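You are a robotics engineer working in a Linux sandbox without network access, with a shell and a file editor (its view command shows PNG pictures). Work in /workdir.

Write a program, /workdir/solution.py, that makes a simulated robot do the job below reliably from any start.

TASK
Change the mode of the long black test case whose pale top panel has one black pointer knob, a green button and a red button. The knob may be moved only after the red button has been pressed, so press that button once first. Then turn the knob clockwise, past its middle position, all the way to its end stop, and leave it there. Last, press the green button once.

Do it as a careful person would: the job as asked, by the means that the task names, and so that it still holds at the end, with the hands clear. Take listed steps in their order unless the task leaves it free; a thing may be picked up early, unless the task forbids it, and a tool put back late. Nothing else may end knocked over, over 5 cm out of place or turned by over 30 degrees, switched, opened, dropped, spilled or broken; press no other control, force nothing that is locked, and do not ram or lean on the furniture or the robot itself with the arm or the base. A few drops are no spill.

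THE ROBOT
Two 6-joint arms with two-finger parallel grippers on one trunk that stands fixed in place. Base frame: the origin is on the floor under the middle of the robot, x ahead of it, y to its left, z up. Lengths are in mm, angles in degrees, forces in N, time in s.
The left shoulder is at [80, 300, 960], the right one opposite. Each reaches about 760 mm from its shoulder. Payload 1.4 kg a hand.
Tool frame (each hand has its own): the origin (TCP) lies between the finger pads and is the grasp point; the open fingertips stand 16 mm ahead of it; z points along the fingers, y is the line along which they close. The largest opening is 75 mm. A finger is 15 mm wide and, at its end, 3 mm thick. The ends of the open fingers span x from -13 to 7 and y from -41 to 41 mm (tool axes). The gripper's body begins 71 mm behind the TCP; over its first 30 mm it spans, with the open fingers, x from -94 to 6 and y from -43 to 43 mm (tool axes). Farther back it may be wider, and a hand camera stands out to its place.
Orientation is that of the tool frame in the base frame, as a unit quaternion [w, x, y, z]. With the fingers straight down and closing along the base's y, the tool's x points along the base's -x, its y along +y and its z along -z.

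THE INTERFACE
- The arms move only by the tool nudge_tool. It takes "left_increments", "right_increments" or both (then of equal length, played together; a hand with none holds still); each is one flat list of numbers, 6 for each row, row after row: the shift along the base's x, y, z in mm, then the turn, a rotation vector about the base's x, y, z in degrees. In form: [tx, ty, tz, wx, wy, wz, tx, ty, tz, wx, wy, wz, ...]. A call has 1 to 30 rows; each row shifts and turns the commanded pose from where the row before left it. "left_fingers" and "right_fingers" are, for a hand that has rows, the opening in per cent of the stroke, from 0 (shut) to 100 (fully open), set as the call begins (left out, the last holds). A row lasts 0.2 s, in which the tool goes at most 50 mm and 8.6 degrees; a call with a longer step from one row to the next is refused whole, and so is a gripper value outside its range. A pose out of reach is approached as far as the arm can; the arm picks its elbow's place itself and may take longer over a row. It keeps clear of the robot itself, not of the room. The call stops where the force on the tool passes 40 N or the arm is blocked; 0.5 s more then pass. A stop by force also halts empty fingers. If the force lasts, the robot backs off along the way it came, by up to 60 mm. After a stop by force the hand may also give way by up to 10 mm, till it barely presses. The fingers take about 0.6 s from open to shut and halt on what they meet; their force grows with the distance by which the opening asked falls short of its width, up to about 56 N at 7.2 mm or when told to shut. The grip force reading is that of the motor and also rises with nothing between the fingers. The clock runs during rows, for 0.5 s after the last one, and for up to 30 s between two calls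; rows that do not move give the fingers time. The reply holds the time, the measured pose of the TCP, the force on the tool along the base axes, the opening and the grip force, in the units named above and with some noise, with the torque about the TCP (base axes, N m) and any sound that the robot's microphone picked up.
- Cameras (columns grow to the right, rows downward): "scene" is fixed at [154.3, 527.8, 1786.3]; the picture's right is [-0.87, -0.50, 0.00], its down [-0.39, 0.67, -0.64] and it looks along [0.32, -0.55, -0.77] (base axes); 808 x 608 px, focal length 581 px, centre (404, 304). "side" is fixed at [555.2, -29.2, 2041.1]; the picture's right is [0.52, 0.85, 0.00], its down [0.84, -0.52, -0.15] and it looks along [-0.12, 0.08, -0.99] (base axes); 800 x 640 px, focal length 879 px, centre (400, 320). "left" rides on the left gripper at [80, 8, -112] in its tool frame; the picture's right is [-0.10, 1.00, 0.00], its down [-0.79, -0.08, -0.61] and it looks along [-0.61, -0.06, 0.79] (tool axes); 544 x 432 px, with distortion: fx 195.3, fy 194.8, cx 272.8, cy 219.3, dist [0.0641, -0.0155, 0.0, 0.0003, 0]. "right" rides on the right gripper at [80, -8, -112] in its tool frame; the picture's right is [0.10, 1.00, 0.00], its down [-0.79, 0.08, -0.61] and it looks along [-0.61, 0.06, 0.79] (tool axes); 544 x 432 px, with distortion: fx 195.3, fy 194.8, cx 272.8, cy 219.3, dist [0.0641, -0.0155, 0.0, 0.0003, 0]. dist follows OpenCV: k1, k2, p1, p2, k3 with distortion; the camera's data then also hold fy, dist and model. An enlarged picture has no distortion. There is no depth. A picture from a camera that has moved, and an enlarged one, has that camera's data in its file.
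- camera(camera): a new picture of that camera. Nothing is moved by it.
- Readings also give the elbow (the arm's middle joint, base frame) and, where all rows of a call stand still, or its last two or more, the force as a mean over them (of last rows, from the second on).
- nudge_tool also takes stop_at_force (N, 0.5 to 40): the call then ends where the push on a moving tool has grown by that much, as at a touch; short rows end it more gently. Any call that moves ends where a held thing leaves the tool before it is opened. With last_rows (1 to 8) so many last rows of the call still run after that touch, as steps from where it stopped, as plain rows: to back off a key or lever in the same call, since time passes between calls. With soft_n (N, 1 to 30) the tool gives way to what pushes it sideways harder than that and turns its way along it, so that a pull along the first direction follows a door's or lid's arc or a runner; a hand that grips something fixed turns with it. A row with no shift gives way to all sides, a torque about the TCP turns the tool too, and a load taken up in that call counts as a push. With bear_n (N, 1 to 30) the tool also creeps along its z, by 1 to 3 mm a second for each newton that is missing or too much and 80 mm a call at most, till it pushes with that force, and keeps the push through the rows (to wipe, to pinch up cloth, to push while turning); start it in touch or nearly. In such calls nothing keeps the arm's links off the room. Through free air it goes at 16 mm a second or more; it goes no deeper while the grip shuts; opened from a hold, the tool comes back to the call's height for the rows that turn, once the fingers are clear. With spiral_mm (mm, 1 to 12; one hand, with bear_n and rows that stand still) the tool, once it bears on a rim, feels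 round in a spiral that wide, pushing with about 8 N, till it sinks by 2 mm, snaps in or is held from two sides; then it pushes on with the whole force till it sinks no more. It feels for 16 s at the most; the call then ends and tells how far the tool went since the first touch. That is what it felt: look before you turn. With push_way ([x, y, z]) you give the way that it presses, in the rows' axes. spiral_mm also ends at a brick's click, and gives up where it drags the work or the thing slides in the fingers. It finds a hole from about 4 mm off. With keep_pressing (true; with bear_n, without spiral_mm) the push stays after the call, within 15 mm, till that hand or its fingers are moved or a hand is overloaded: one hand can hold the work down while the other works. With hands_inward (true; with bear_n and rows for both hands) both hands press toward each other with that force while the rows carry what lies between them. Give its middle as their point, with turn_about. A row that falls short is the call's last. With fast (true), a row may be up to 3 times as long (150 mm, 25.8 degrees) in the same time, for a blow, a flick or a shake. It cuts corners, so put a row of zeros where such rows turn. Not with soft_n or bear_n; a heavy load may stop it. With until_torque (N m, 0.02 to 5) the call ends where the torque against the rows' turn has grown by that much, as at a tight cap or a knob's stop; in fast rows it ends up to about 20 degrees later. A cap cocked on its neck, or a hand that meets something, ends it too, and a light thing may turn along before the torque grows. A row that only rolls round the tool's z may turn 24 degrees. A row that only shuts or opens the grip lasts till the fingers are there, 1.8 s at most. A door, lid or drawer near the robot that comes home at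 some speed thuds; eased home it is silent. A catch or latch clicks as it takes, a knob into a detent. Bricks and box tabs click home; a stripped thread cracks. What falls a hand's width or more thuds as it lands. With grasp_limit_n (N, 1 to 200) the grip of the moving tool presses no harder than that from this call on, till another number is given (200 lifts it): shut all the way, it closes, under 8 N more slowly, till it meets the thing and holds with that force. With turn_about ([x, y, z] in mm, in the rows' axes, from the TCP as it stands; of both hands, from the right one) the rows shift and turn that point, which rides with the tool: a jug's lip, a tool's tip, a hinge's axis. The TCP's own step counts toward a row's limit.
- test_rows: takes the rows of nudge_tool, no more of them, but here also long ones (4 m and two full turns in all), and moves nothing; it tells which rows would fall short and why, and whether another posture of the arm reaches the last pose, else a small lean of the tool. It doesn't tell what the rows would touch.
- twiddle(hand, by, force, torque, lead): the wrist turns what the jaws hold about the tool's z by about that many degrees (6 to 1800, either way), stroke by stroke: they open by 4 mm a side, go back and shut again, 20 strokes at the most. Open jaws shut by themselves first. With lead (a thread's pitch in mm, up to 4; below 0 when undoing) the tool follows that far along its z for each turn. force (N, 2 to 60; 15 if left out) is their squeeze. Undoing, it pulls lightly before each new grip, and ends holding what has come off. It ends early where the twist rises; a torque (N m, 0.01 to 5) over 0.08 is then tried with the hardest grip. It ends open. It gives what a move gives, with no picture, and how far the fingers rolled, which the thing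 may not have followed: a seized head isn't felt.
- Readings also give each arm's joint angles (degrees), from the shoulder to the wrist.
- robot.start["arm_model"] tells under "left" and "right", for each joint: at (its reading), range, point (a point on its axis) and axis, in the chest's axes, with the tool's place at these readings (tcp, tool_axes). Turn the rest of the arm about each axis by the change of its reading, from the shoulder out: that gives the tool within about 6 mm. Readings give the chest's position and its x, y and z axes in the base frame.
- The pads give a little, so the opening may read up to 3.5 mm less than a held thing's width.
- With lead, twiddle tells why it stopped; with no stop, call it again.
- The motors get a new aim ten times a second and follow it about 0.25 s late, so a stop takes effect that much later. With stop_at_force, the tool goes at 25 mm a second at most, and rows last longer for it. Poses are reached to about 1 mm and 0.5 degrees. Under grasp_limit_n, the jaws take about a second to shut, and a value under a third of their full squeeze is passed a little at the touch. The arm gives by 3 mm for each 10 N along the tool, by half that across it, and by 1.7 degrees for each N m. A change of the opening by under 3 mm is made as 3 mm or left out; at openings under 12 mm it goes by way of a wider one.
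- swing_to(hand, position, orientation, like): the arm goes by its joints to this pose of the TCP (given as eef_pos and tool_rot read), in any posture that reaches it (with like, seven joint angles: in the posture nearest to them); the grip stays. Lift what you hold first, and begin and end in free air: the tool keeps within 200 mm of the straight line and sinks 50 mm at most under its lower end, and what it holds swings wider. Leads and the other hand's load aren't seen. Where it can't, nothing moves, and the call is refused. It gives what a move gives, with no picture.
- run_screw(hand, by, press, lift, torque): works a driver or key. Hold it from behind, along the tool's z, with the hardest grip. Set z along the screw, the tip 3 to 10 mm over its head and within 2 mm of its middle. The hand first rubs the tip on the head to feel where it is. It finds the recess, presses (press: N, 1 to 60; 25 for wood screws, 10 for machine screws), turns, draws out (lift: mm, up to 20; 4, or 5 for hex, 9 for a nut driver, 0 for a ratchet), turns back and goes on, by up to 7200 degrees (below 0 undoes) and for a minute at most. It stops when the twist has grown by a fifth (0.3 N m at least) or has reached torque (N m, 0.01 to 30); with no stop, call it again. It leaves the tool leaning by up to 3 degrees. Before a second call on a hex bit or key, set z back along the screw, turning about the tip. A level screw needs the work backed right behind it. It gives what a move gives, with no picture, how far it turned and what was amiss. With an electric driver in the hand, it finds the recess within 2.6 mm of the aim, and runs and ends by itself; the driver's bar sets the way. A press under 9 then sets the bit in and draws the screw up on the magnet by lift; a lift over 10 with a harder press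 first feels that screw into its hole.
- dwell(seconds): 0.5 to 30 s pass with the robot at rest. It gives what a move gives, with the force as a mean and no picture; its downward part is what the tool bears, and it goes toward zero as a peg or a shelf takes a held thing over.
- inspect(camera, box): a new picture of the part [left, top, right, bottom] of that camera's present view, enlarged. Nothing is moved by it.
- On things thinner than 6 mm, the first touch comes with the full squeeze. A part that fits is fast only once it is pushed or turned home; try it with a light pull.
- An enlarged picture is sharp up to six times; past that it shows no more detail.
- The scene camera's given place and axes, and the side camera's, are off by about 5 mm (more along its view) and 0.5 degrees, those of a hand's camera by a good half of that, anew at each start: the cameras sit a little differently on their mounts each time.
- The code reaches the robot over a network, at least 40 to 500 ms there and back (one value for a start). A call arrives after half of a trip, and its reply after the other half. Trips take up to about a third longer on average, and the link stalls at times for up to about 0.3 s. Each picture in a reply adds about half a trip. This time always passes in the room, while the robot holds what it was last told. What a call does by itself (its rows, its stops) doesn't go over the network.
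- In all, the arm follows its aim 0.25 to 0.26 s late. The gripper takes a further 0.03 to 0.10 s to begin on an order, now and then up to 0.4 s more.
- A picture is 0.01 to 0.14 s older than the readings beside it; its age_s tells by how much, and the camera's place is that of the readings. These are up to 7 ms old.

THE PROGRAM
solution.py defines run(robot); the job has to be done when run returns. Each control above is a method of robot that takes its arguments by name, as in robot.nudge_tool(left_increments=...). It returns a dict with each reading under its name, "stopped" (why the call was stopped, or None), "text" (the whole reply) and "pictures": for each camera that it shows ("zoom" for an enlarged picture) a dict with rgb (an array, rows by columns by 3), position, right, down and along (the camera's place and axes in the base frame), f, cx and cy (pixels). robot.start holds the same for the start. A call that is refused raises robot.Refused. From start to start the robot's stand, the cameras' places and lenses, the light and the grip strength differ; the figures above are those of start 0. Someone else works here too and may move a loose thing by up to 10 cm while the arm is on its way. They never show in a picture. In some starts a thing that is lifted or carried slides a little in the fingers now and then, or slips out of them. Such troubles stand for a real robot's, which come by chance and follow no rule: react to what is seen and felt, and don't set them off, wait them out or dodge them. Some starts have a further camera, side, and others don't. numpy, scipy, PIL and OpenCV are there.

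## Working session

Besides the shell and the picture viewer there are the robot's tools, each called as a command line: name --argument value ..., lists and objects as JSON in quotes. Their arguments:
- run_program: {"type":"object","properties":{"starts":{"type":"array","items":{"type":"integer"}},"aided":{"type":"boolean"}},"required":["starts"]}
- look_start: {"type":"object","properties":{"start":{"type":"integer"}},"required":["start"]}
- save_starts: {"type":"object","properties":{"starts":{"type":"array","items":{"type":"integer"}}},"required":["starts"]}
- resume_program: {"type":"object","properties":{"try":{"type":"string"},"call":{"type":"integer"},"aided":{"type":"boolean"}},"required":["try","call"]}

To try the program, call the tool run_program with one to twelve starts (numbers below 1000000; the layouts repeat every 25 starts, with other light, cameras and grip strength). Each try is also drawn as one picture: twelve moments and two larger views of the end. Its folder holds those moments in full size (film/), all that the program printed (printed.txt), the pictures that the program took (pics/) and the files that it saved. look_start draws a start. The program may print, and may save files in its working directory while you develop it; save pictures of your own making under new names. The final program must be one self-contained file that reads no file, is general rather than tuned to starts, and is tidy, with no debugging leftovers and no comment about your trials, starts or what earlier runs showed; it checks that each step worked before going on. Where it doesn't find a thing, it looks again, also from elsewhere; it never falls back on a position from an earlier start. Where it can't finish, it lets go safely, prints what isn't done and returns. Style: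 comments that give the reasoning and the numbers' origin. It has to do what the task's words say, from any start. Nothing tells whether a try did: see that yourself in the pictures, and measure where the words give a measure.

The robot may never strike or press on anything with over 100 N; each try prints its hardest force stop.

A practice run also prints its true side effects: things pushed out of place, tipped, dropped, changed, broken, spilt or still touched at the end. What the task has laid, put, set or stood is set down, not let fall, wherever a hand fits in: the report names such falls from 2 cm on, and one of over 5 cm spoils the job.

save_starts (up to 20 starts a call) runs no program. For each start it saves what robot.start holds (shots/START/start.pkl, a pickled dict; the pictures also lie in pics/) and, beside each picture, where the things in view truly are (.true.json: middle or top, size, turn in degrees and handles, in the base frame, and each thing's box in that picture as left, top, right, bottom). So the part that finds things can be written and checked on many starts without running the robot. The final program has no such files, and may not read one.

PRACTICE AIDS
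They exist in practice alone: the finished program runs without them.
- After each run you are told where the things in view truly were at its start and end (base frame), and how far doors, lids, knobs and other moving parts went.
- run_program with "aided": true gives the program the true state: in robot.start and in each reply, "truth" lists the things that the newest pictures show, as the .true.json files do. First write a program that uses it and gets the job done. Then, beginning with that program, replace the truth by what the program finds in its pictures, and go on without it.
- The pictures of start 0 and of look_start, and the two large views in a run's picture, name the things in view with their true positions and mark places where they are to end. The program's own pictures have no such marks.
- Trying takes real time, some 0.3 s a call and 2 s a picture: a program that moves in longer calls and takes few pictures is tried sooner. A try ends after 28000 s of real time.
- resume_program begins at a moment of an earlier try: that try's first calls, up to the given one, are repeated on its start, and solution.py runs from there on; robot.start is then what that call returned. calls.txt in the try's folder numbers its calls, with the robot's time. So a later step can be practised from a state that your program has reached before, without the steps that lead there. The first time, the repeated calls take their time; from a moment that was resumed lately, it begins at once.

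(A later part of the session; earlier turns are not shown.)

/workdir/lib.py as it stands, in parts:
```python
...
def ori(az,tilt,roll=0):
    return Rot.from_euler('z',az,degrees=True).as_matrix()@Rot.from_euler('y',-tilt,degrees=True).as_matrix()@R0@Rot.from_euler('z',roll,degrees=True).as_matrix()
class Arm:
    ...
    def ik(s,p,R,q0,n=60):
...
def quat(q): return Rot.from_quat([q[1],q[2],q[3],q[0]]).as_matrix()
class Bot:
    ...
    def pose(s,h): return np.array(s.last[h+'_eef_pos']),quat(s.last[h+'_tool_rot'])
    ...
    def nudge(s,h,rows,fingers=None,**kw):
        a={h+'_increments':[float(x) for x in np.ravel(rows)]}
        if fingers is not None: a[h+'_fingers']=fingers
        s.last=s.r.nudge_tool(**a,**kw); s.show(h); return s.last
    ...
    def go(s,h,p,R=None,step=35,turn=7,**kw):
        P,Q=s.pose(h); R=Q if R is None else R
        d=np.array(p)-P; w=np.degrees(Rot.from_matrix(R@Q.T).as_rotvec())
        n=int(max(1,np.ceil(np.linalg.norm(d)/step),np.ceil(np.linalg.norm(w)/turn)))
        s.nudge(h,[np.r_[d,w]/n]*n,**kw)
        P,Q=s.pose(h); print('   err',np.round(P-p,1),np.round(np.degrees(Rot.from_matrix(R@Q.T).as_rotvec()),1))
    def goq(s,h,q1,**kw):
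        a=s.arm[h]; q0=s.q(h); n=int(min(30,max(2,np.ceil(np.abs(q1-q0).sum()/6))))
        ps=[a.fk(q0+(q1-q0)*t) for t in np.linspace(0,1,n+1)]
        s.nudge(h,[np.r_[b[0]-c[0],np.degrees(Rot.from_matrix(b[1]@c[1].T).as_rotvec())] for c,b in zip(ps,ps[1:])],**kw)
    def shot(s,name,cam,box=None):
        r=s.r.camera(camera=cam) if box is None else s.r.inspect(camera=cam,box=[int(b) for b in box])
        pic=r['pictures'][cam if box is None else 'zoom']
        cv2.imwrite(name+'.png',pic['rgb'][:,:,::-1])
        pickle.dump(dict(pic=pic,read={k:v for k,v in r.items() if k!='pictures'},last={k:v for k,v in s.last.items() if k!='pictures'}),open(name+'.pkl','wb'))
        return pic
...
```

View /workdir/m1.png

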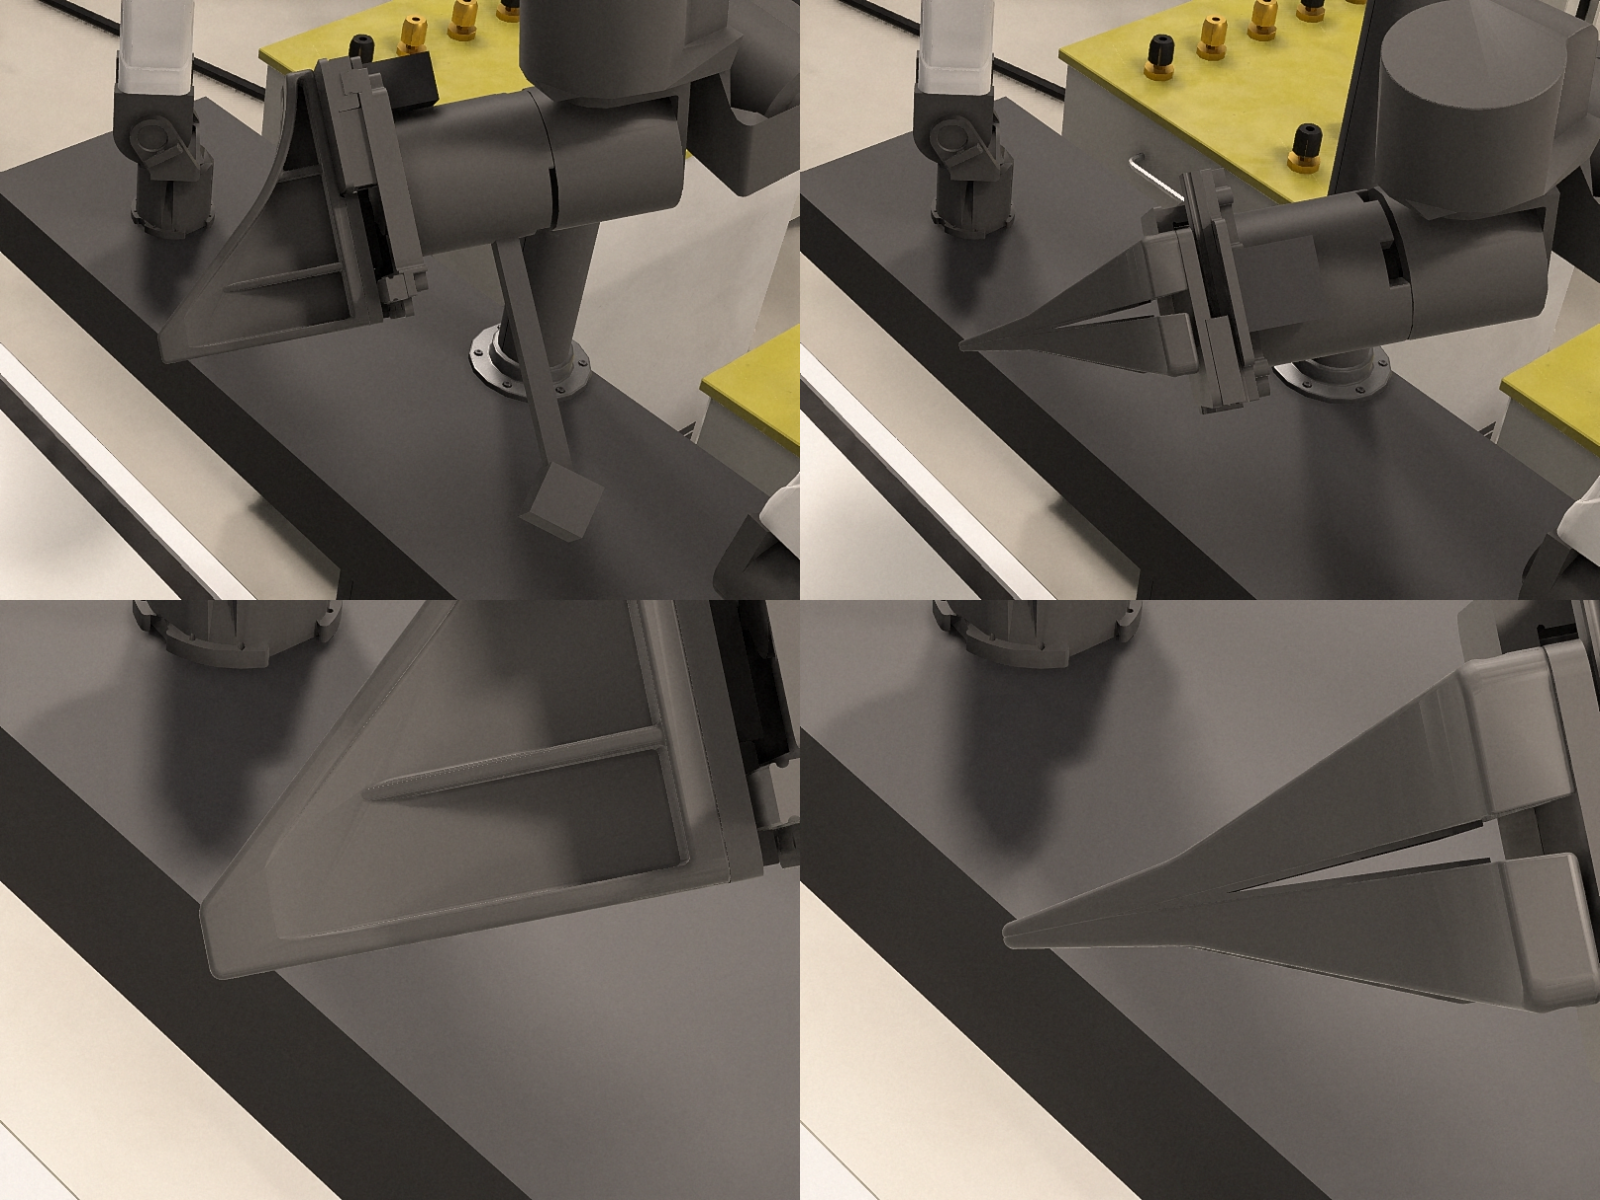

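View /workdir/m2.png

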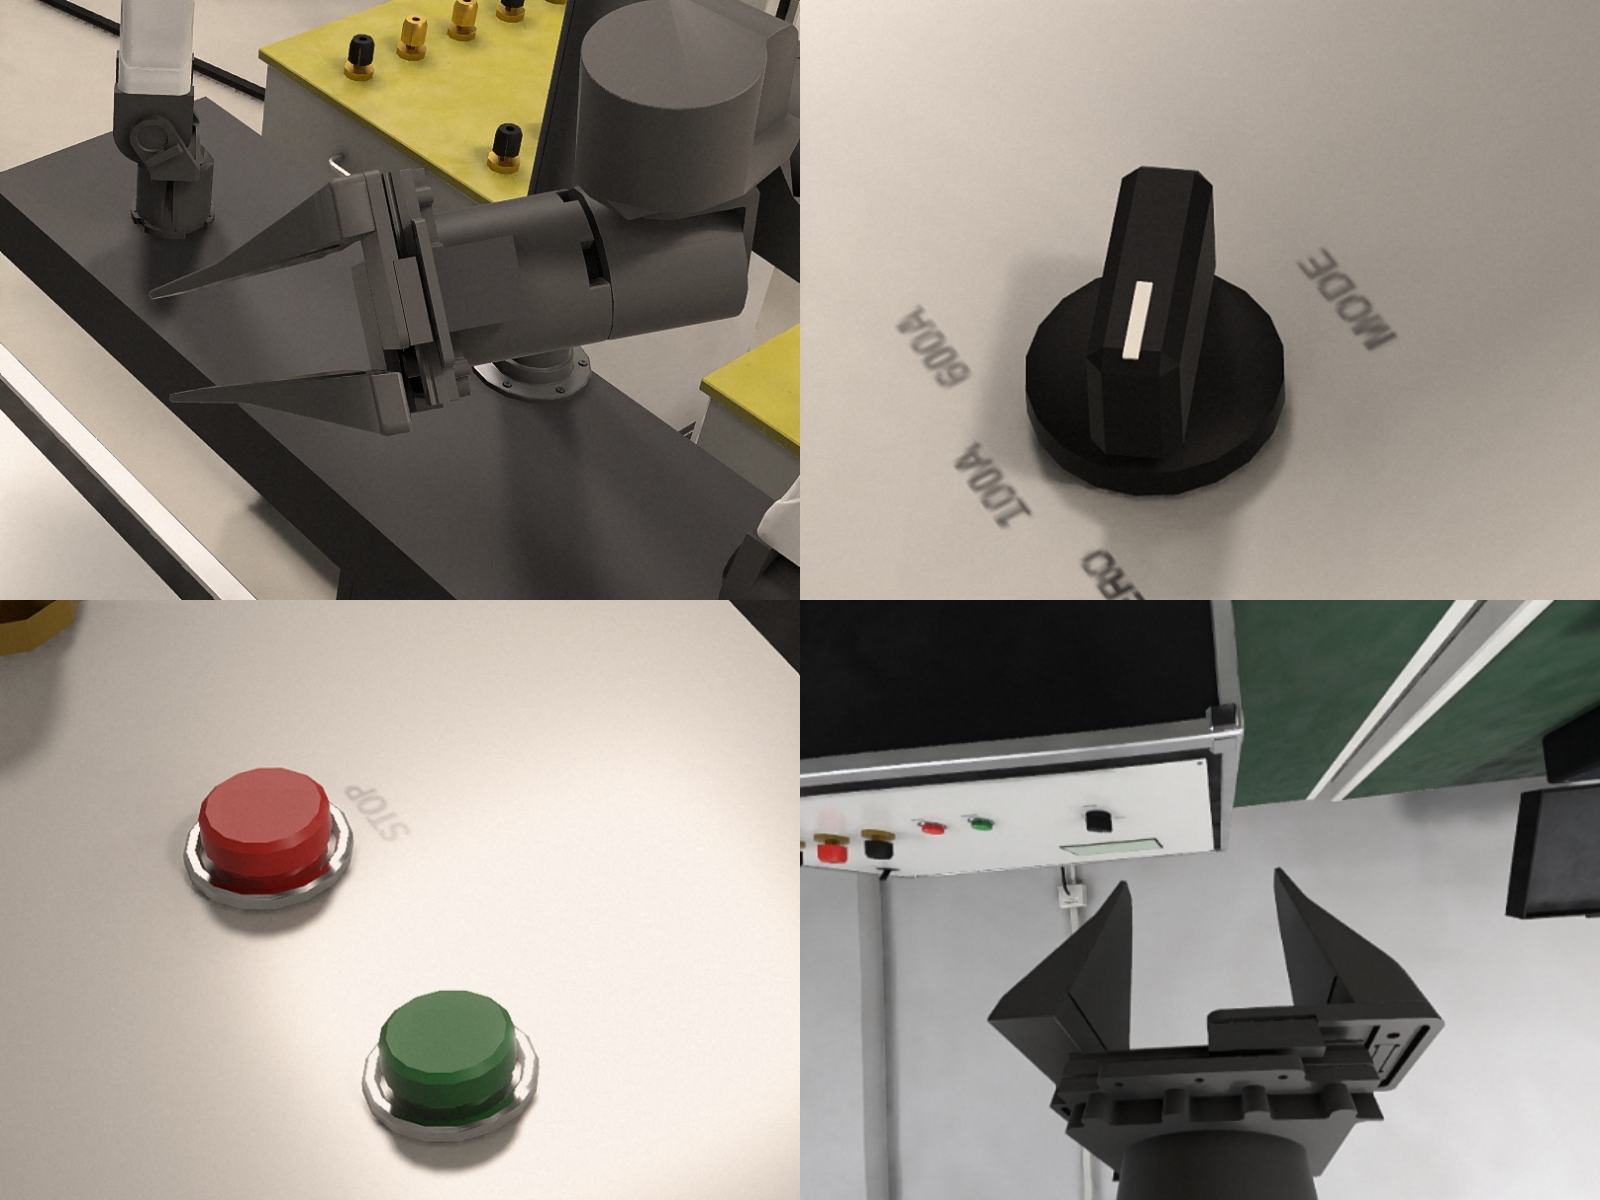

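```bash
cd /workdir; cat > meas.py <<'EOF'
from lib import *
D='runs/002_start12/'
def L(n): return pickle.load(open(D+n+'.pkl','rb'))
def ray(pic,u,v): return pic['along']+pic['right']*(u-pic['cx'])/pic['f']+pic['down']*(v-pic['cy'])/pic['f']
def tool(n,pts,axis,off=(0,0)):
    d=L(n);pic=d['pic'];P=np.array(d['last']['left_eef_pos']);R=quat(d['last']['left_tool_rot'])
    for u,v,*c in pts:
        o=R.T@(pic['position']-P); r=R.T@ray(pic,(u-off[0])*1.01,(v-off[1])*608/600); t=((c[0] if c else 0)-o[axis])/r[axis]
        print(n,(u,v),np.round(o+t*r,1))
print(L('t_y')['pic'].keys(), L('t_y')['read'].keys(), L('t_y')['read']['text'])
tool('t_y',[(200,910),(210,975),(220,979),(456,602),(730,882)],1,(0,600))
tool('g_y',[(160,335),(165,362),(268,172),(288,80),(325,58),(385,318),(420,300),(420,252),(683,205),(683,110),(553,460),(603,487),(585,535),(570,542),(520,515),(535,505),(430,52),(520,75),(745,195)],1)
tool('t_xm',[(1004,925),(1008,947),(1186,856),(1193,946),(1462,668,-60),(1525,1008,-60)],0,(800,600))
tool('g_xm',[(960,347),(1185,170,-80),(1203,414,-80),(1410,338,-44),(1545,310,-44),(1545,215,-44)],0,(800,0))
def plane(n,pts,off):
    pic=L(n)['pic']; out=[]
    for u,v,z in pts:
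        r=ray(pic,(u-off[0])*1.01,(v-off[1])*608/600); t=(z-pic['position'][2])/r[2]; out.append(pic['position']+t*r); print(n,(u,v),np.round(out[-1],1))
    return out
o=plane('knob',[(1026,370,1094),(1284,370,1094),(1143,167,1112),(1196,169,1112),(1108,348,1112),(1162,350,1112),(1144,282,1112),(1131,358,1112),(1088,365,1110),(1177,370,1110),(1152,482,1094),(1152,496,1090),(1135,456,1094)],(800,0))
print([round(np.linalg.norm(o[a]-o[b]),1) for a,b in[(0,1),(2,3),(2,4),(6,7),(8,9)]])
o=plane('btn',[(199,815,1099),(331,815,1099),(184,852,1092),(353,848,1092),(265,805,1100),(447,1030,1100)],(0,600))
print([round(np.linalg.norm(o[a]-o[b]),1) for a,b in[(0,1),(2,3),(4,5)]])
EOF
python3 meas.py; python3 -c "
import pickle
d=pickle.load(open('/workdir/runs/002_start12/look_left.pkl','rb'))
print(d['read'].get('truth')); print(d['last'].keys()); print(d['last']['text'])"
```

```text
dict_keys(['position', 'right', 'down', 'along', 'f', 'cx', 'cy', 'age_s', 'rgb']) dict_keys(['stopped', 'text', '5.05 times; it has an f, cx and cy of its own', 'truth']) 5.05 times; it has an f, cx and cy of its own
t_y (200, 910) [-3.6  0.  16.4]
t_y (210, 975) [ 6.8  0.  16.9]
t_y (220, 979) [ 7.7  0.  15.5]
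t_y (456, 602) [-43.8   0.  -32.8]
t_y (730, 882) [  8.    0.  -65.9]
g_y (160, 335) [-3.8  0.  15.6]
g_y (165, 362) [ 7.   0.  15.8]
g_y (268, 172) [-59.1   0.  -39. ]
g_y (288, 80) [-93.6   0.  -54.1]
g_y (325, 58) [-99.3   0.  -70.1]
g_y (385, 318) [  6.5   0.  -72.1]
g_y (420, 300) [  2.2   0.  -86.9]
g_y (420, 252) [-16.3   0.  -90.8]
g_y (683, 205) [ -14.5    0.  -193.3]
g_y (683, 110) [ -50.9    0.  -201.4]
g_y (553, 460) [  72.7    0.  -123.9]
g_y (603, 487) [  86.4    0.  -140.3]
g_y (585, 535) [ 103.1    0.  -129.7]
g_y (570, 542) [ 104.6    0.  -123.6]
g_y (520, 515) [  91.1    0.  -107.2]
g_y (535, 505) [  88.4    0.  -113.6]
g_y (430, 52) [ -93.2    0.  -110.9]
g_y (520, 75) [ -77.1    0.  -143.2]
g_y (745, 195) [ -13.6    0.  -217.1]
t_xm (1004, 925) [ 0.  -1.7 16.7]
t_xm (1008, 947) [ 0.   1.8 16.8]
t_xm (1186, 856) [  0.   -6.8 -13.6]
t_xm (1193, 946) [  0.    7.4 -11.8]
t_xm (1462, 668) [-60.  -24.9 -56. ]
t_xm (1525, 1008) [-60.   24.5 -54.7]
g_xm (960, 347) [ 0.   0.3 17. ]
g_xm (1185, 170) [-80.  -44.8 -73.2]
g_xm (1203, 414) [-80.   39.1 -61.6]
g_xm (1410, 338) [ -44.    28.9 -144.4]
g_xm (1545, 310) [ -44.    28.3 -193.6]
g_xm (1545, 215) [ -44.    -5.4 -201.3]
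knob (1026, 370) [ 559.6  161.4 1094. ]
knob (1284, 370) [ 535.   178.3 1094. ]
knob (1143, 167) [ 540.2  156.8 1112. ]
knob (1196, 169) [ 535.3  160.5 1112. ]
knob (1108, 348) [ 557.2  177.2 1112. ]
knob (1162, 350) [ 552.3  180.9 1112. ]
knob (1144, 282) [ 548.9  171.4 1112. ]
knob (1131, 358) [ 555.8  179.9 1112. ]
knob (1088, 365) [ 559.5  176.5 1110. ]
knob (1177, 370) [ 551.6  182.8 1110. ]
knob (1152, 482) [ 555.9  183.3 1094. ]
knob (1152, 496) [ 555.4  182.2 1090. ]
knob (1135, 456) [ 555.6  179.1 1094. ]
[np.float64(29.9), np.float64(6.2), np.float64(26.6), np.float64(10.9), np.float64(10.1)]
btn (199, 815) [ 545.8  -37.5 1099. ]
btn (331, 815) [ 528.9  -25.9 1099. ]
btn (184, 852) [ 548.7  -38.5 1092. ]
btn (353, 848) [ 526.6  -24.5 1092. ]
btn (265, 805) [ 536.7  -32.7 1100. ]
btn (447, 1030) [ 536.8   27.9 1100. ]
[np.float64(20.5), np.float64(26.2), np.float64(60.6)]
[{'name': 'loop injection set stop button', 'centre': [530.0, -30.0, 1097.0], 'handles': [[530.0, -30.0, 1100.0]], 'moves': 'slides', 'axis': [0.0, 0.0, -1.0], 'now': -0.0, 'shut_open': [0.0, 3.0]}, {'name': 'loop injection set mode dial', 'centre': [540.0, 170.0, 1101.0], 'handles': [[540.0, 170.0, 1106.0]], 'moves': 'turns', 'axis': [0.0, 0.0, -1.0], 'pivot': [540.0, 170.0, 1090.0], 'now': 0.0, 'shut_open': [0.0, 100.0]}, {'name': 'loop injection set start button', 'centre': [530.0, 30.0, 1097.0], 'handles': [[530.0, 30.0, 1100.0]], 'moves': 'slides', 'axis': [0.0, 0.0, -1.0], 'now': -0.0, 'shut_open': [0.0, 3.0]}, {'name': 'data card stand', 'centre': [350.0, -300.0, 944.0], 'size': [200.0, 60.0, 108.0], 'yaw': -90.0, 'tilt': 0, 'foot_top_z': [890.0, 998.0]}, {'name': 'mica test capacitor', 'centre': [380.0, -600.0, 901.0], 'size': [68.0, 23.0, 23.0], 'yaw': -90.0, 'tilt': 0, 'foot_top_z': [890.0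, 913.0]}, {'name': 'flight case lid', 'centre': [600.0, -550.0, 1110.0], 'size': [140.0, 100.0, 440.0], 'yaw': -180.0, 'tilt': 0, 'foot_top_z': [890.0, 1330.0]}]
dict_keys(['stopped', 'text', 'time_s', 'left_eef_pos', 'left_tool_rot', 'left_force', 'left_ft_torque', 'left_grip_width', 'left_gripper_force', 'left_joint angles', 'left_elbow', 'right_eef_pos', 'right_tool_rot', 'right_force', 'right_ft_torque', 'right_grip_width', 'right_gripper_force', 'right_joint angles', 'right_elbow', "left joints allow a turn about the tool's z of", 'chest position', 'chest axes', 'truth'])
time_s: 3.0
left_eef_pos: [329.5, 301.6, 1227.0]
left_tool_rot: [0.42, -0.003, 0.907, 0.0]
left_force: [-2.2, -2.9, -7.1]
left_ft_torque: [0.03, -0.05, 0.06]
left_grip_width: 75.0
left_gripper_force: 0.1
left_joint angles: [-0.4, -13.2, 0.0, 64.9, 78.6, 89.9, 0.1]
left_elbow: [19.9, 299.9, 1217.1]
right_eef_pos: [237.4, -461.4, 1033.7]
right_tool_rot: [0.001, 0.003, 1.0, 0.0]
right_force: [-0.4, 0.1, 0.2]
right_ft_torque: [0.05, 0.0, 0.01]
right_grip_width: 75.0
right_gripper_force: 0.1
right_joint angles: [-36.2, 1.4, 0.0, 90.9, 87.6, 89.9, -35.9]
right_elbow: [81.2, -315.8, 1224.1]
left joints allow a turn about the tool's z of: [120.0, -120.0]
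chest position: [0.1, 0.1, 959.8]
chest axes: [[1.0, 0.0, 0.0], [0.0, 1.0, 0.0], [0.0, 0.0, 1.0]]
```

View /workdir/runs/002_start12/h_y.png

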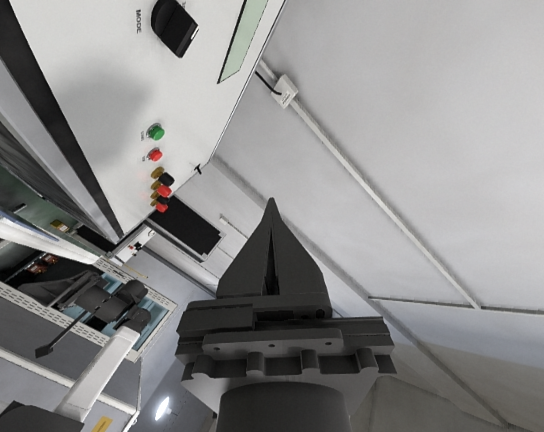

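```bash
cd /workdir; cat > reach.py <<'EOF'
from lib import *
import itertools
st=pickle.load(open('shots/1/start.pkl','rb'))
A={h:Arm(st,h) for h in('left','right')}
body=[(x,y,z) for x in(-99,7) for y in(-45,45) for z in(-68,-92)]+[(x,y,-54) for x in(-94,7) for y in(-25,25)]
body+=[(88+a,b+c,-123+d) for a in(-15,15) for b in(-8,8) for c in(-11,11) for d in(-15,15)]
body=np.array(body,float)
tipc=np.array([(x,y,16) for x in(-4,7) for y in(-1.8,1.8)])
def best(h,T,az,roll,j3=45):
    for tilt in range(30,75,2):
        R=ori(az,tilt,roll); P=np.array(T,float)-R@[1.5,0,16]
        q,e=A[h].ik(P,R,[20*(1 if h=='left' else 1),50,60,30,90,np.clip(-roll if h=='left' else roll,-100,100)],25)
        if e<1 and q[2]>=j3 and min((q-A[h].rng[:,0]).min(),(A[h].rng[:,1]-q).min())>5:
            return tilt,(body@R.T+P)[:,2].min()-1090,q
    return None
print('camera side for roll +90, az 0:',ori(0,45,90)[:,0])
for h,T,azs in [('left',(600,128,1103),range(-70,30,10)),('left',(578,118,1103),range(-50,40,10)),('right',(580,-80,1099),range(0,60,10)),('right',(580,-20,1099),range(0,60,10))]:
    print(h,T,'tilt/clearance'); print('     ',' '.join('%6d'%a for a in azs))
    for roll in (-135,-120,-105,-90,-75,-60,-30,0,30,60,75,90,105,120,135):
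        r=[best(h,T,az,roll) for az in azs]
        print('%5d'%roll,' '.join('%3d/%2d'%x[:2] if x else '     .' for x in r))
EOF
python3 reach.py
```

```text
camera side for roll +90, az 0: [-1.57009246e-16  1.00000000e+00 -1.57009246e-16]
left (600, 128, 1103) tilt/clearance
         -70    -60    -50    -40    -30    -20    -10      0     10     20
 -135  70/-54  58/-29  50/-11  44/ 1      .      .      .      .      .      .
 -120  74/-49  62/-26  52/-5  46/ 7  42/15      .      .      .      .      .
 -105      .  64/-12  56/ 2  50/13  46/21  42/28  40/32  68/-19      .      .
  -90      .  68/ 2  58/19  52/29  48/35  46/38  44/42  44/42  44/42  68/ 2
  -75      .  68/ 2  60/16  54/26  50/32  48/35  46/39  46/39  46/39  50/32
  -60      .  70/-7  62/11  56/25  52/31  50/35  48/38  48/38  50/35  52/31
  -30      .  70/-36  62/-14  58/-3  54/ 7  54/ 7  52/12  54/ 7  56/ 1  58/-3
    0  74/-50  66/-29  60/-12  58/-7  56/-1  54/ 3  54/ 3  56/-1  58/-7  64/-23
   30  68/-30  62/-14  56/ 1  54/ 7  52/12  52/12  54/ 7  56/ 1  60/-9  66/-25
   60  62/11  54/28  50/35  48/38  48/38  50/35  52/31  54/28  60/16  66/ 2
   75  70/ 0  52/29  48/35  46/39  46/39  46/39  48/35  52/29  58/19  64/ 9
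   90      .  72/-3  58/19  44/42  44/42  44/42  46/38  50/32  56/22  62/12
  105      .      .      .  74/-30  40/32  42/28  44/25  48/17  52/ 9  60/-5
  120      .      .      .      .      .      .  40/19  44/11  50/-1  58/-18
  135      .      .      .      .      .      .      .      .  46/-2  54/-20
left (578, 118, 1103) tilt/clearance
         -50    -40    -30    -20    -10      0     10     20     30
 -135  46/-2  40/11      .      .      .      .      .      .      .
 -120  48/ 2  42/15  38/24      .      .      .      .      .      .
 -105  52/ 9  46/21  42/28  40/32  38/36  70/-23      .      .      .
  -90  54/25  48/35  44/42  42/45  40/48  40/48  50/32  70/ 0      .
  -75  56/22  50/32  46/39  44/42  44/42  42/45  44/42  48/35  66/ 6
  -60  58/21  52/31  48/38  46/41  46/41  46/41  48/38  50/35  56/25
  -30  58/-3  54/ 7  52/12  50/18  50/18  50/18  52/12  56/ 1  62/-14
    0  56/-1  54/ 3  52/ 9  52/ 9  52/ 9  54/ 3  56/-1  62/-18  68/-34
   30  52/12  50/18  50/18  50/18  52/12  54/ 7  58/-3  64/-20  72/-41
   60  48/38  46/41  46/41  46/41  48/38  52/31  56/25  64/ 6  72/-12
   75  44/42  44/42  42/45  44/42  46/39  50/32  56/22  62/12  72/-3
   90  54/25  40/48  40/48  42/45  44/42  48/35  52/29  60/16  70/ 0
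  105      .  72/-27  38/36  38/36  42/28  44/25  50/13  58/-1  68/-19
  120      .      .      .      .  38/24  42/15  48/ 2  54/-9  66/-34
  135      .      .      .      .      .  40/11  44/ 1  52/-16  62/-38
right (580, -80, 1099) tilt/clearance
           0     10     20     30     40     50
 -135  44/-2      .      .      .      .      .
 -120  46/ 3  42/11  38/20      .      .      .
 -105  48/13  44/21  42/24  40/28  66/-20      .
  -90  52/25  48/31  44/38  42/41  42/41  44/38
  -75  54/22  50/28  46/35  46/35  44/38  46/35
  -60  56/21  52/27  50/31  48/34  48/34  48/34
  -30  58/-7  54/ 3  52/ 8  52/ 8  52/ 8  54/ 3
    0  56/-5  54/ 0  54/ 0  54/ 0  54/ 0  58/-11
   30  52/ 8  52/ 8  52/ 8  52/ 8  56/-2  60/-13
   60  48/34  48/34  48/34  50/31  54/24  58/17
   75  46/35  44/38  46/35  48/31  52/25  56/18
   90  42/41  42/41  44/38  46/34  48/31  54/21
  105      .  46/17  40/28  42/24  46/17  52/ 5
  120      .      .      .  40/15  44/ 7  48/-1
  135      .      .      .      .      .  46/-6
right (580, -20, 1099) tilt/clearance
           0     10     20     30     40     50
 -135  52/-20      .      .      .      .      .
 -120  54/-13  48/-1  44/ 7      .      .      .
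 -105  58/-5  52/ 5  48/13  46/17  44/21  74/-34
  -90  60/12  54/21  50/28  48/31  46/34  46/34
  -75  62/ 8  56/18  52/25  50/28  50/28  50/28
  -60  64/ 2  58/17  54/24  52/27  52/27  52/27
  -30  64/-24  60/-13  58/-7  56/-2  56/-2  58/-7
    0  62/-22  60/-16  58/-11  58/-11  58/-11  60/-16
   30  58/-7  56/-2  56/-2  56/-2  58/-7  62/-18
   60  54/24  52/27  52/27  54/24  56/21  60/12
   75  50/28  50/28  50/28  50/28  54/22  58/15
   90  48/31  46/34  46/34  48/31  52/25  56/18
  105      .  68/-23  44/21  46/17  48/13  54/ 2
  120      .      .      .      .  46/ 3  50/-5
  135      .      .      .      .      .  48/-11
```

```bash
cd /workdir; cat > body.py <<'EOF'

def truth(b,key,src=None):
    for t in (src or b.last).get('truth',[]):
        if key in t['name']: return t
def az_of(h,T): return np.degrees(np.arctan2(T[1]-(300 if h=='left' else -300),T[0]-60))
def tilt_for(b,h,T,az,roll,tip,j3=48):
    for tilt in range(36,70,1):
        R=ori(az,tilt,roll)
        q,e=b.arm[h].ik(np.array(T)-R@tip,R,[20,50,60,30,90,-roll if h=='right' else roll])
        if e<1 and q[2]>=j3 and min((q-b.arm[h].rng[:,0]).min(),(b.arm[h].rng[:,1]-q).min())>5: return R,q,tilt
def tipnow(b,h,tip):
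    P,R=b.pose(h); return P+R@tip
def goj(b,h,P,R,q0,**kw):
    q,e=b.arm[h].ik(P,R,q0); print('ik',q.round(),round(e,1)); b.goq(h,q,**kw); b.go(h,P,R)
def run(robot):
    b=Bot(robot)
    red=np.array(truth(b,'stop')['handles'][0]); K=np.array(truth(b,'dial')['pivot'])
    h='right'; P,R=b.pose(h)
    b.go(h,[240,P[1],P[2]+10],ori(0,5))
    b.go(h,[240,P[1],1080],ori(0,25),fingers=0)
    b.go(h,[320,-300,1200],ori(0,50))
    tip=np.array([1.5,0,16])
    R,q,tilt=tilt_for(b,h,red+[0,0,10],az_of(h,red)+10,-85,tip); print(tilt,q)
    goj(b,h,red-R@tip+[-70,-30,70],R,q)
    b.shot('r_far','right')
    b.go(h,red-R@tip+[-15,-5,30],R)
    b.shot('r_near','right')
    b.go(h,red-R@tip+[0,0,7],R)
    b.go(h,red-R@tip+[0,0,7],R)
    b.nudge(h,[[0]*6]*3)
    for i in range(16):
        b.nudge(h,[[0,0,-1,0,0,0]]+[[0]*6]*3)
        print('   tip',(tipnow(b,h,tip)-red).round(1),(truth(b,'stop') or {}).get('now'))
        if b.last['right_force'][2]>22: break
    b.shot('r_down','right')
    b.nudge(h,[[0,0,10,0,0,0]]*2)
    b.go(h,red-R@tip+[-150,-100,70],R)
    h='left'; P,R=b.pose(h)
    b.go(h,[270,P[1],P[2]+10],ori(0,5))
    b.go(h,[270,P[1],1080],ori(0,25),fingers=0)
    b.go(h,[320,300,1200],ori(0,50))
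    tip=np.array([7,0,16.])
    def at(beta,r,side,z=12):
        c,s=np.cos(np.radians(beta)),np.sin(np.radians(beta)); return K+[r*c-side*s,r*s+side*c,z]
    R,q,tilt=tilt_for(b,h,at(0,11,5,20),az_of(h,K)-8,-85,tip); print(tilt,q)
    goj(b,h,K-R@tip+[-70,30,80],R,q)
    b.shot('l_far','left')
    b.go(h,at(50,10.5,10,32)-R@tip,R)
    b.shot('l_near','left')
    b.go(h,at(50,10.5,10)-R@tip,R)
    b.go(h,at(50,10.5,9)-R@tip,R)
    b.nudge(h,[[0]*6]*3)
    prev=tipnow(b,h,tip)
    for beta in [50]+list(range(45,-11,-5)):
        T=at(beta,10.5,5.5); b.nudge(h,[np.r_[T-prev,0,0,0]]+[[0]*6]*3); prev=T
        print('   beta',beta,'tip err',(tipnow(b,h,tip)-T).round(1),(truth(b,'dial') or {}).get('now'))
        if np.linalg.norm(b.last['left_force'])>28: break
    b.shot('l_mid','left')
    b.go(h,at(0,10.5,12)-R@tip,R)
    b.go(h,at(0,0,12,40)-R@tip,R)
    b.shot('l_mid2','left')
EOF
cat lib.py body.py > solution.py
```

```text
(no output)
```

run_program --starts '[0]' --aided true

```text
start 0: the program ran to its end; ended at 77 s after 58 calls; force stops 0; side effects: none; picture: runs/003_start0/film.png
truly, at the start (base frame, mm): loop injection set stop button middle [580.0, -80.0, 1097.0], slid to -0.0 (shut 0.0, open 3.0); loop injection set mode dial middle [590.0, 120.0, 1101.0], turned to 0.0 degrees (shut 0.0, open 100.0); loop injection set start button middle [580.0, -20.0, 1097.0], slid to -0.0 (shut 0.0, open 3.0); data card stand middle [400.0, -350.0, 944.0], turned -90.0 degrees; mica test capacitor middle [430.0, -650.0, 901.0], turned -90.0 degrees; mica test capacitor middle [500.0, -650.0, 901.0], turned -90.0 degrees; far console wide bay left door middle [369.0, 279.0, 470.0], turned to 0.0 degrees (shut 0.0, open 105.0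)
truly, at the end (base frame, mm): loop injection set stop button middle [580.0, -80.0, 1097.0], slid to -0.0 (shut 0.0, open 3.0); loop injection set mode dial middle [590.0, 120.0, 1101.0], turned to -0.0 degrees (shut 0.0, open 100.0); loop injection set start button middle [580.0, -20.0, 1097.0], slid to -0.0 (shut 0.0, open 3.0); data card stand middle [400.0, -350.0, 944.0], turned -90.0 degrees; loop injection set middle [670.0, -80.0, 1007.0], turned -90.0 degrees; loop injection set power switch middle [765.0, -360.0, 1104.0], turned to -0.0 degrees (shut 0.0, open 50.0)
truly, parts that move: loop injection set stop button slides from 0 (shut) to 3 (open) mm: -0 at the start, -0 to 3 on the way, -0 at the end; loop injection set mode dial turns from 0 (shut) to 100 (open) degrees: 0 at the start, 0 to 0 on the way, -0 at the end; loop injection set start button slides from 0 (shut) to 3 (open) mm: -0 at the start, -0 to -0 on the way, -0 at the end; far console wide bay left door turns from 0 (shut) to 105 (open) degrees: 0 at the start, 0 to 0 on the way, 0 at the end; loop injection set power switch turns from 0 (shut) to 50 (open) degrees: -0 at the start, -0 to -0 on the way, -0 at the end
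 joints allow a turn about the tool's z of: [190.0, -40.0]"] []
   beta 30 tip err [-3.5  1.8  0.5] 0.0
65.3 left [585.5, 142.4, 1115.9] F [-6.1, 0.3, -3.7] T [-0.01, -0.05, -0.05] w 0.0 q [8.1, 26.3, 0.0, 60.6, 42.9, 75.5, 72.8] None ["left joints allow a turn about the tool's z of: [190.0, -40.0]"] []
   beta 25 tip err [-4.   1.3  3.4] 0.0
66.6 left [587.0, 141.9, 1116.4] F [-6.1, 1.5, -4.2] T [0.0, -0.09, -0.03] w 0.0 q [8.1, 26.7, 0.0, 60.0, 43.1, 75.6, 72.8] None ["left joints allow a turn about the tool's z of: [190.0, -40.0]"] []
   beta 20 tip err [-3.2  1.5  4. ] 0.0
68.0 left [587.0, 141.8, 1116.4] F [-5.7, 1.3, -3.5] T [-0.03, -0.09, -0.03] w 0.0 q [8.1, 26.7, 0.0, 60.0, 43.1, 75.6, 72.8] None ["left joints allow a turn about the tool's z of: [190.0, -40.0]"] []
   beta 15 tip err [-4.   2.1  4. ] 0.0
69.4 left [588.5, 140.5, 1116.1] F [-5.5, 1.4, -3.4] T [0.02, -0.03, -0.04] w 0.0 q [8.3, 27.1, 0.0, 59.5, 43.1, 75.7, 72.9] None ["left joints allow a turn about the tool's z of: [190.0, -40.0]"] []
   beta 10 tip err [-3.1  1.6  3.7] 0.0
70.8 left [588.5, 140.3, 1116.1] F [-5.1, 1.7, -3.9] T [0.0, -0.1, -0.05] w 0.0 q [8.3, 27.1, 0.0, 59.5, 43.1, 75.7, 72.9] None ["left joints allow a turn about the tool's z of: [190.0, -40.0]"] []
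   beta 5 tip err [-3.7  2.2  3.7] 0.0
72.1 left [589.3, 139.3, 1116.6] F [-6.1, 2.9, -3.6] T [-0.01, -0.07, -0.04] w 0.0 q [8.4, 27.4, 0.0, 58.8, 43.5, 75.9, 73.0] None ["left joints allow a turn about the tool's z of: [190.0, -40.0]"] []
   beta 0 tip err [-3.4  2.2  4.2] 0.0
73.5 left [589.3, 139.3, 1116.6] F [-6.0, 1.8, -4.1] T [0.01, -0.06, -0.07] w 0.0 q [8.4, 27.4, 0.0, 58.8, 43.5, 75.9, 73.0] None ["left joints allow a turn about the tool's z of: [190.0, -40.0]"] []
   beta -5 tip err [-3.9  3.1  4.2] 0.0
74.8 left [590.5, 138.8, 1116.5] F [-5.1, 1.6, -4.6] T [0.03, -0.1, 0.03] w 0.0 q [8.6, 27.7, 0.0, 58.5, 43.4, 76.2, 73.2] None ["left joints allow a turn about the tool's z of: [190.0, -40.0]"] []
   beta -10 tip err [-3.   3.6  4.1] 0.0
75.7 left [592.5, 140.4, 1111.8] F [-5.7, 0.0, -3.6] T [0.05, -0.02, 0.03] w 0.0 q [8.3, 28.3, 0.0, 58.3, 43.6, 76.0, 73.1] None ["left joints allow a turn about the tool's z of: [190.0, -40.0]"] []
   err [-0.4 -3.3 -0.7] [ 0.   0.3 -0.2]
76.5 left [583.4, 143.4, 1139.9] F [-6.8, 0.0, -4.7] T [0.03, -0.13, 0.06] w 0.0 q [8.0, 29.3, 0.0, 49.5, 51.9, 75.8, 72.9] None ["left joints allow a turn about the tool's z of: [40.0, -40.0]"] []
   err [ 1.  -0.3 -0.6] [-0.2 -0.1 -0.1]
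```

```bash
cd /workdir/runs/003_start0; sed -e 's/None \[".*"\] \[\]//' -e 's/ q \[.*\]//' printed.txt | cut -c1-150; python3 -c "
import cv2,numpy as np
f=lambda n:cv2.imread(n+'.png')
cv2.imwrite('/workdir/m1.png',np.vstack([np.hstack([f('r_far'),f('r_near'),f('r_down')]),np.hstack([f('l_far'),f('l_near'),f('l_mid')])]))"
```

```text
1.0 right [241.1, -379.0, 893.8] F [4.7, -1.6, 1.2] T [-0.02, 0.09, -0.05] w 75.0 
   err [ 1.1 -0.6 -0.7] [ 0.1 -0.6  0. ]
2.8 right [238.5, -377.6, 1077.9] F [0.4, 2.4, -3.7] T [-0.07, -0.06, -0.06] w 0.0 
   err [-1.5  0.8 -2.1] [-0.1  0.2 -0. ]
4.5 right [317.7, -299.8, 1199.2] F [-2.1, -1.9, -3.1] T [-0.03, 0.05, 0.09] w 0.0 
   err [-2.3  0.2 -0.8] [-0.1 -0.2 -0.2]
45 [ 25.92516501  29.96418081  49.09167964  56.1659685   85.05671704
 -89.96667586]
ik [ 27.  17.  53.  65.  85. -90.] 0.0
11.2 right [500.5, -118.3, 1186.8] F [-7.7, -2.1, -7.8] T [-0.01, -0.05, -0.14] w 0.0 
11.9 right [500.9, -112.8, 1178.9] F [2.0, -0.2, 2.7] T [0.01, 0.11, 0.02] w 0.0 
   err [ 1.1  2.  -2.5] [-0.2 -0.3 -0.4]
13.0 right [551.8, -88.2, 1139.7] F [-4.5, -3.1, -3.6] T [0.02, 0.14, 0.01] w 0.0 
   err [-3.   1.6 -1.7] [ 0.1 -0.3 -0.4]
13.9 right [570.3, -83.3, 1130.7] F [4.5, 1.9, 5.1] T [-0.09, 0.11, 0.01] w 0.0
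   err [ 0.5  1.5 12.3] [-0.5  1.5 -0.1]
14.7 right [573.3, -82.4, 1127.5] F [-8.1, -2.3, -3.1] T [0.01, -0.05, -0.04] w 0.0
   err [3.5 2.4 9.1] [-0.9  2.  -0.1]
15.8 right [573.3, -82.4, 1127.7] F [-4.6, -1.0, 0.2] T [0.03, -0.09, -0.02] w 0.0 
17.2 right [573.3, -82.3, 1127.8] F [-4.3, 0.1, 0.2] T [0.02, -0.03, -0.02] w 0.0 
   tip [ 3.9  2.7 16.8] 2.0
18.6 right [573.3, -82.3, 1127.8] F [0.0, 0.5, 2.5] T [-0.04, 0.0, -0.03] w 0.0 
   tip [ 3.9  2.7 16.8] 2.1
19.9 right [573.8, -82.7, 1127.1] F [1.7, 1.6, 4.8] T [-0.05, 0.03, -0.01] w 0.0 
   tip [ 4.4  2.3 16.1] 3.0
21.3 right [573.8, -82.6, 1127.0] F [2.5, 2.3, 5.9] T [-0.02, 0.08, 0.01] w 0.0 
   tip [ 4.5  2.4 16.1] 3.0
22.7 right [574.6, -82.5, 1126.9] F [2.8, 1.8, 6.6] T [-0.01, 0.17, 0.01] w 0.0 
   tip [ 5.3  2.6 16. ] 3.0
24.1 right [574.5, -82.4, 1126.9] F [1.9, 1.3, 7.4] T [-0.01, 0.11, 0.0] w 0.0 
   tip [ 5.2  2.7 16.1] 3.0
25.4 right [574.5, -82.4, 1126.9] F [2.0, 1.9, 6.9] T [-0.04, 0.12, 0.0] w 0.0 
   tip [ 5.2  2.7 16.1] 3.0
26.8 right [574.5, -82.4, 1126.8] F [1.3, 1.7, 6.0] T [-0.02, 0.12, 0.01] w 0.0 
   tip [ 5.2  2.7 16. ] 3.0
28.2 right [574.5, -82.4, 1126.8] F [1.7, 2.6, 6.4] T [-0.03, 0.09, 0.03] w 0.0 
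   tip [ 5.2  2.7 16. ] 3.0
29.5 right [574.8, -82.3, 1126.7] F [2.0, 2.6, 7.1] T [-0.01, 0.05, -0.01] w 0.0 
   tip [ 5.6  2.8 16. ] 3.0
30.9 right [574.8, -82.3, 1126.7] F [1.5, 1.0, 6.3] T [0.01, 0.04, -0.01] w 0.0 
   tip [ 5.6  2.8 16. ] 3.0
32.3 right [575.0, -82.1, 1126.6] F [1.8, 1.6, 6.1] T [0.0, 0.03, 0.0] w 0.0 
   tip [ 5.9  3.  15.9] 3.0
33.6 right [576.0, -81.9, 1126.4] F [1.7, 1.7, 7.3] T [-0.01, 0.14, 0.01] w 0.0 
   tip [ 6.9  3.2 15.7] 3.0
35.0 right [576.0, -81.9, 1126.3] F [2.0, 2.1, 7.4] T [0.0, 0.13, -0.01] w 0.0 
   tip [ 6.9  3.2 15.7] 3.0
36.4 right [576.1, -81.9, 1126.3] F [2.2, 2.0, 7.4] T [0.01, 0.06, -0.01] w 0.0 
   tip [ 7.1  3.3 15.7] 3.0
37.8 right [576.3, -81.8, 1126.2] F [2.1, 2.1, 7.7] T [0.01, 0.07, 0.0] w 0.0 
   tip [ 7.3  3.4 15.6] 3.0
38.8 right [576.0, -82.0, 1128.7] F [-6.7, -2.2, -3.7] T [0.05, -0.1, -0.03] w 0.0 
40.6 right [419.1, -188.5, 1165.6] F [3.3, 1.5, 3.7] T [-0.02, -0.06, -0.05] w 0.0 
   err [ -0.7  -3.7 -15.8] [ 1.4 -2.9  0.7]
41.6 left [269.3, 299.9, 893.8] F [4.8, -0.6, 0.3] T [-0.01, 0.01, 0.0] w 75.0 
   err [-0.7  0.6 -0.7] [ 0.2 -0.6  0.1]
43.4 left [270.9, 298.1, 1078.5] F [-2.7, 0.0, -5.8] T [0.02, -0.09, 0.0] w 0.0 
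   err [ 0.9 -1.2 -1.5] [-0.2  0.1 -0.2]
44.7 left [316.6, 300.2, 1199.5] F [-1.6, -0.6, -5.3] T [-0.01, 0.07, 0.03] w 0.0 
   err [-3.4  0.2 -0.5] [ 0.  -0.3  0. ]
51 [ 8.69178738 30.04620897 53.38580618 46.98473825 76.0524444  73.39483614]
ik [ 7. 14. 61. 55. 75. 72.] 0.0
51.3 left [513.9, 164.1, 1183.6] F [0.7, 1.3, 0.8] T [0.07, 0.11, -0.08] w 0.0 
52.2 left [516.1, 161.2, 1178.2] F [-2.7, 2.2, -2.8] T [0.01, -0.04, 0.07] w 0.0 
   err [ 3.7 -0.5 -2.3] [-0.   0.  -0.1]
53.5 left [576.1, 145.9, 1134.9] F [-7.6, 1.2, -4.4] T [0.04, 0.07, -0.04] w 0.0 
   err [-5.4 -0.2  2.4] [0.4 0.  0.4]
54.4 left [584.1, 144.6, 1112.4] F [-1.4, -0.4, 0.3] T [0.04, 0.1, -0.02] w 0.0 
   err [ 2.6 -1.5 -0.1] [-0.  -0.1  0.1]
55.1 left [585.0, 144.7, 1112.5] F [6.0, 0.7, 3.8] T [0.08, 0.09, 0.01] w 0.0 
   err [ 2.8 -0.8 -0. ] [-0.   0.4  0.1]
56.3 left [585.0, 144.7, 1112.4] F [5.8, -0.3, 3.9] T [0.03, 0.08, -0.03] w 0.0 
57.7 left [584.9, 144.3, 1112.3] F [2.8, 0.0, 1.1] T [0.0, -0.03, -0.04] w 0.0 
   beta 50 tip err [ 0.   1.1 -0.2] 0.0
59.8 left [585.0, 144.0, 1112.5] F [0.7, 1.1, 0.4] T [0.03, -0.03, -0.04] w 0.0 
   beta 45 tip err [-0.9  1.   0. ] 0.0
61.2 left [585.0, 143.8, 1112.4] F [1.4, -0.3, 1.4] T [0.04, 0.07, -0.05] w 0.0 
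   beta 40 tip err [-1.9  1.2 -0.1] 0.0
62.5 left [585.0, 143.5, 1112.2] F [-3.5, 1.3, -1.3] T [-0.01, 0.02, -0.05] w 0.0 
   beta 35 tip err [-2.8  1.3 -0.3] 0.0
63.9 left [585.2, 143.5, 1113.0] F [-4.0, 1.5, -3.3] T [0.01, -0.08, -0.01] w 0.0 
   beta 30 tip err [-3.5  1.8  0.5] 0.0
65.3 left [585.5, 142.4, 1115.9] F [-6.1, 0.3, -3.7] T [-0.01, -0.05, -0.05] w 0.0 
   beta 25 tip err [-4.   1.3  3.4] 0.0
66.6 left [587.0, 141.9, 1116.4] F [-6.1, 1.5, -4.2] T [0.0, -0.09, -0.03] w 0.0 
   beta 20 tip err [-3.2  1.5  4. ] 0.0
68.0 left [587.0, 141.8, 1116.4] F [-5.7, 1.3, -3.5] T [-0.03, -0.09, -0.03] w 0.0 
   beta 15 tip err [-4.   2.1  4. ] 0.0
69.4 left [588.5, 140.5, 1116.1] F [-5.5, 1.4, -3.4] T [0.02, -0.03, -0.04] w 0.0 
   beta 10 tip err [-3.1  1.6  3.7] 0.0
70.8 left [588.5, 140.3, 1116.1] F [-5.1, 1.7, -3.9] T [0.0, -0.1, -0.05] w 0.0 
   beta 5 tip err [-3.7  2.2  3.7] 0.0
72.1 left [589.3, 139.3, 1116.6] F [-6.1, 2.9, -3.6] T [-0.01, -0.07, -0.04] w 0.0 
   beta 0 tip err [-3.4  2.2  4.2] 0.0
73.5 left [589.3, 139.3, 1116.6] F [-6.0, 1.8, -4.1] T [0.01, -0.06, -0.07] w 0.0 
   beta -5 tip err [-3.9  3.1  4.2] 0.0
74.8 left [590.5, 138.8, 1116.5] F [-5.1, 1.6, -4.6] T [0.03, -0.1, 0.03] w 0.0 
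   beta -10 tip err [-3.   3.6  4.1] 0.0
75.7 left [592.5, 140.4, 1111.8] F [-5.7, 0.0, -3.6] T [0.05, -0.02, 0.03] w 0.0 
   err [-0.4 -3.3 -0.7] [ 0.   0.3 -0.2]
76.5 left [583.4, 143.4, 1139.9] F [-6.8, 0.0, -4.7] T [0.03, -0.13, 0.06] w 0.0 
   err [ 1.  -0.3 -0.6] [-0.2 -0.1 -0.1]
```

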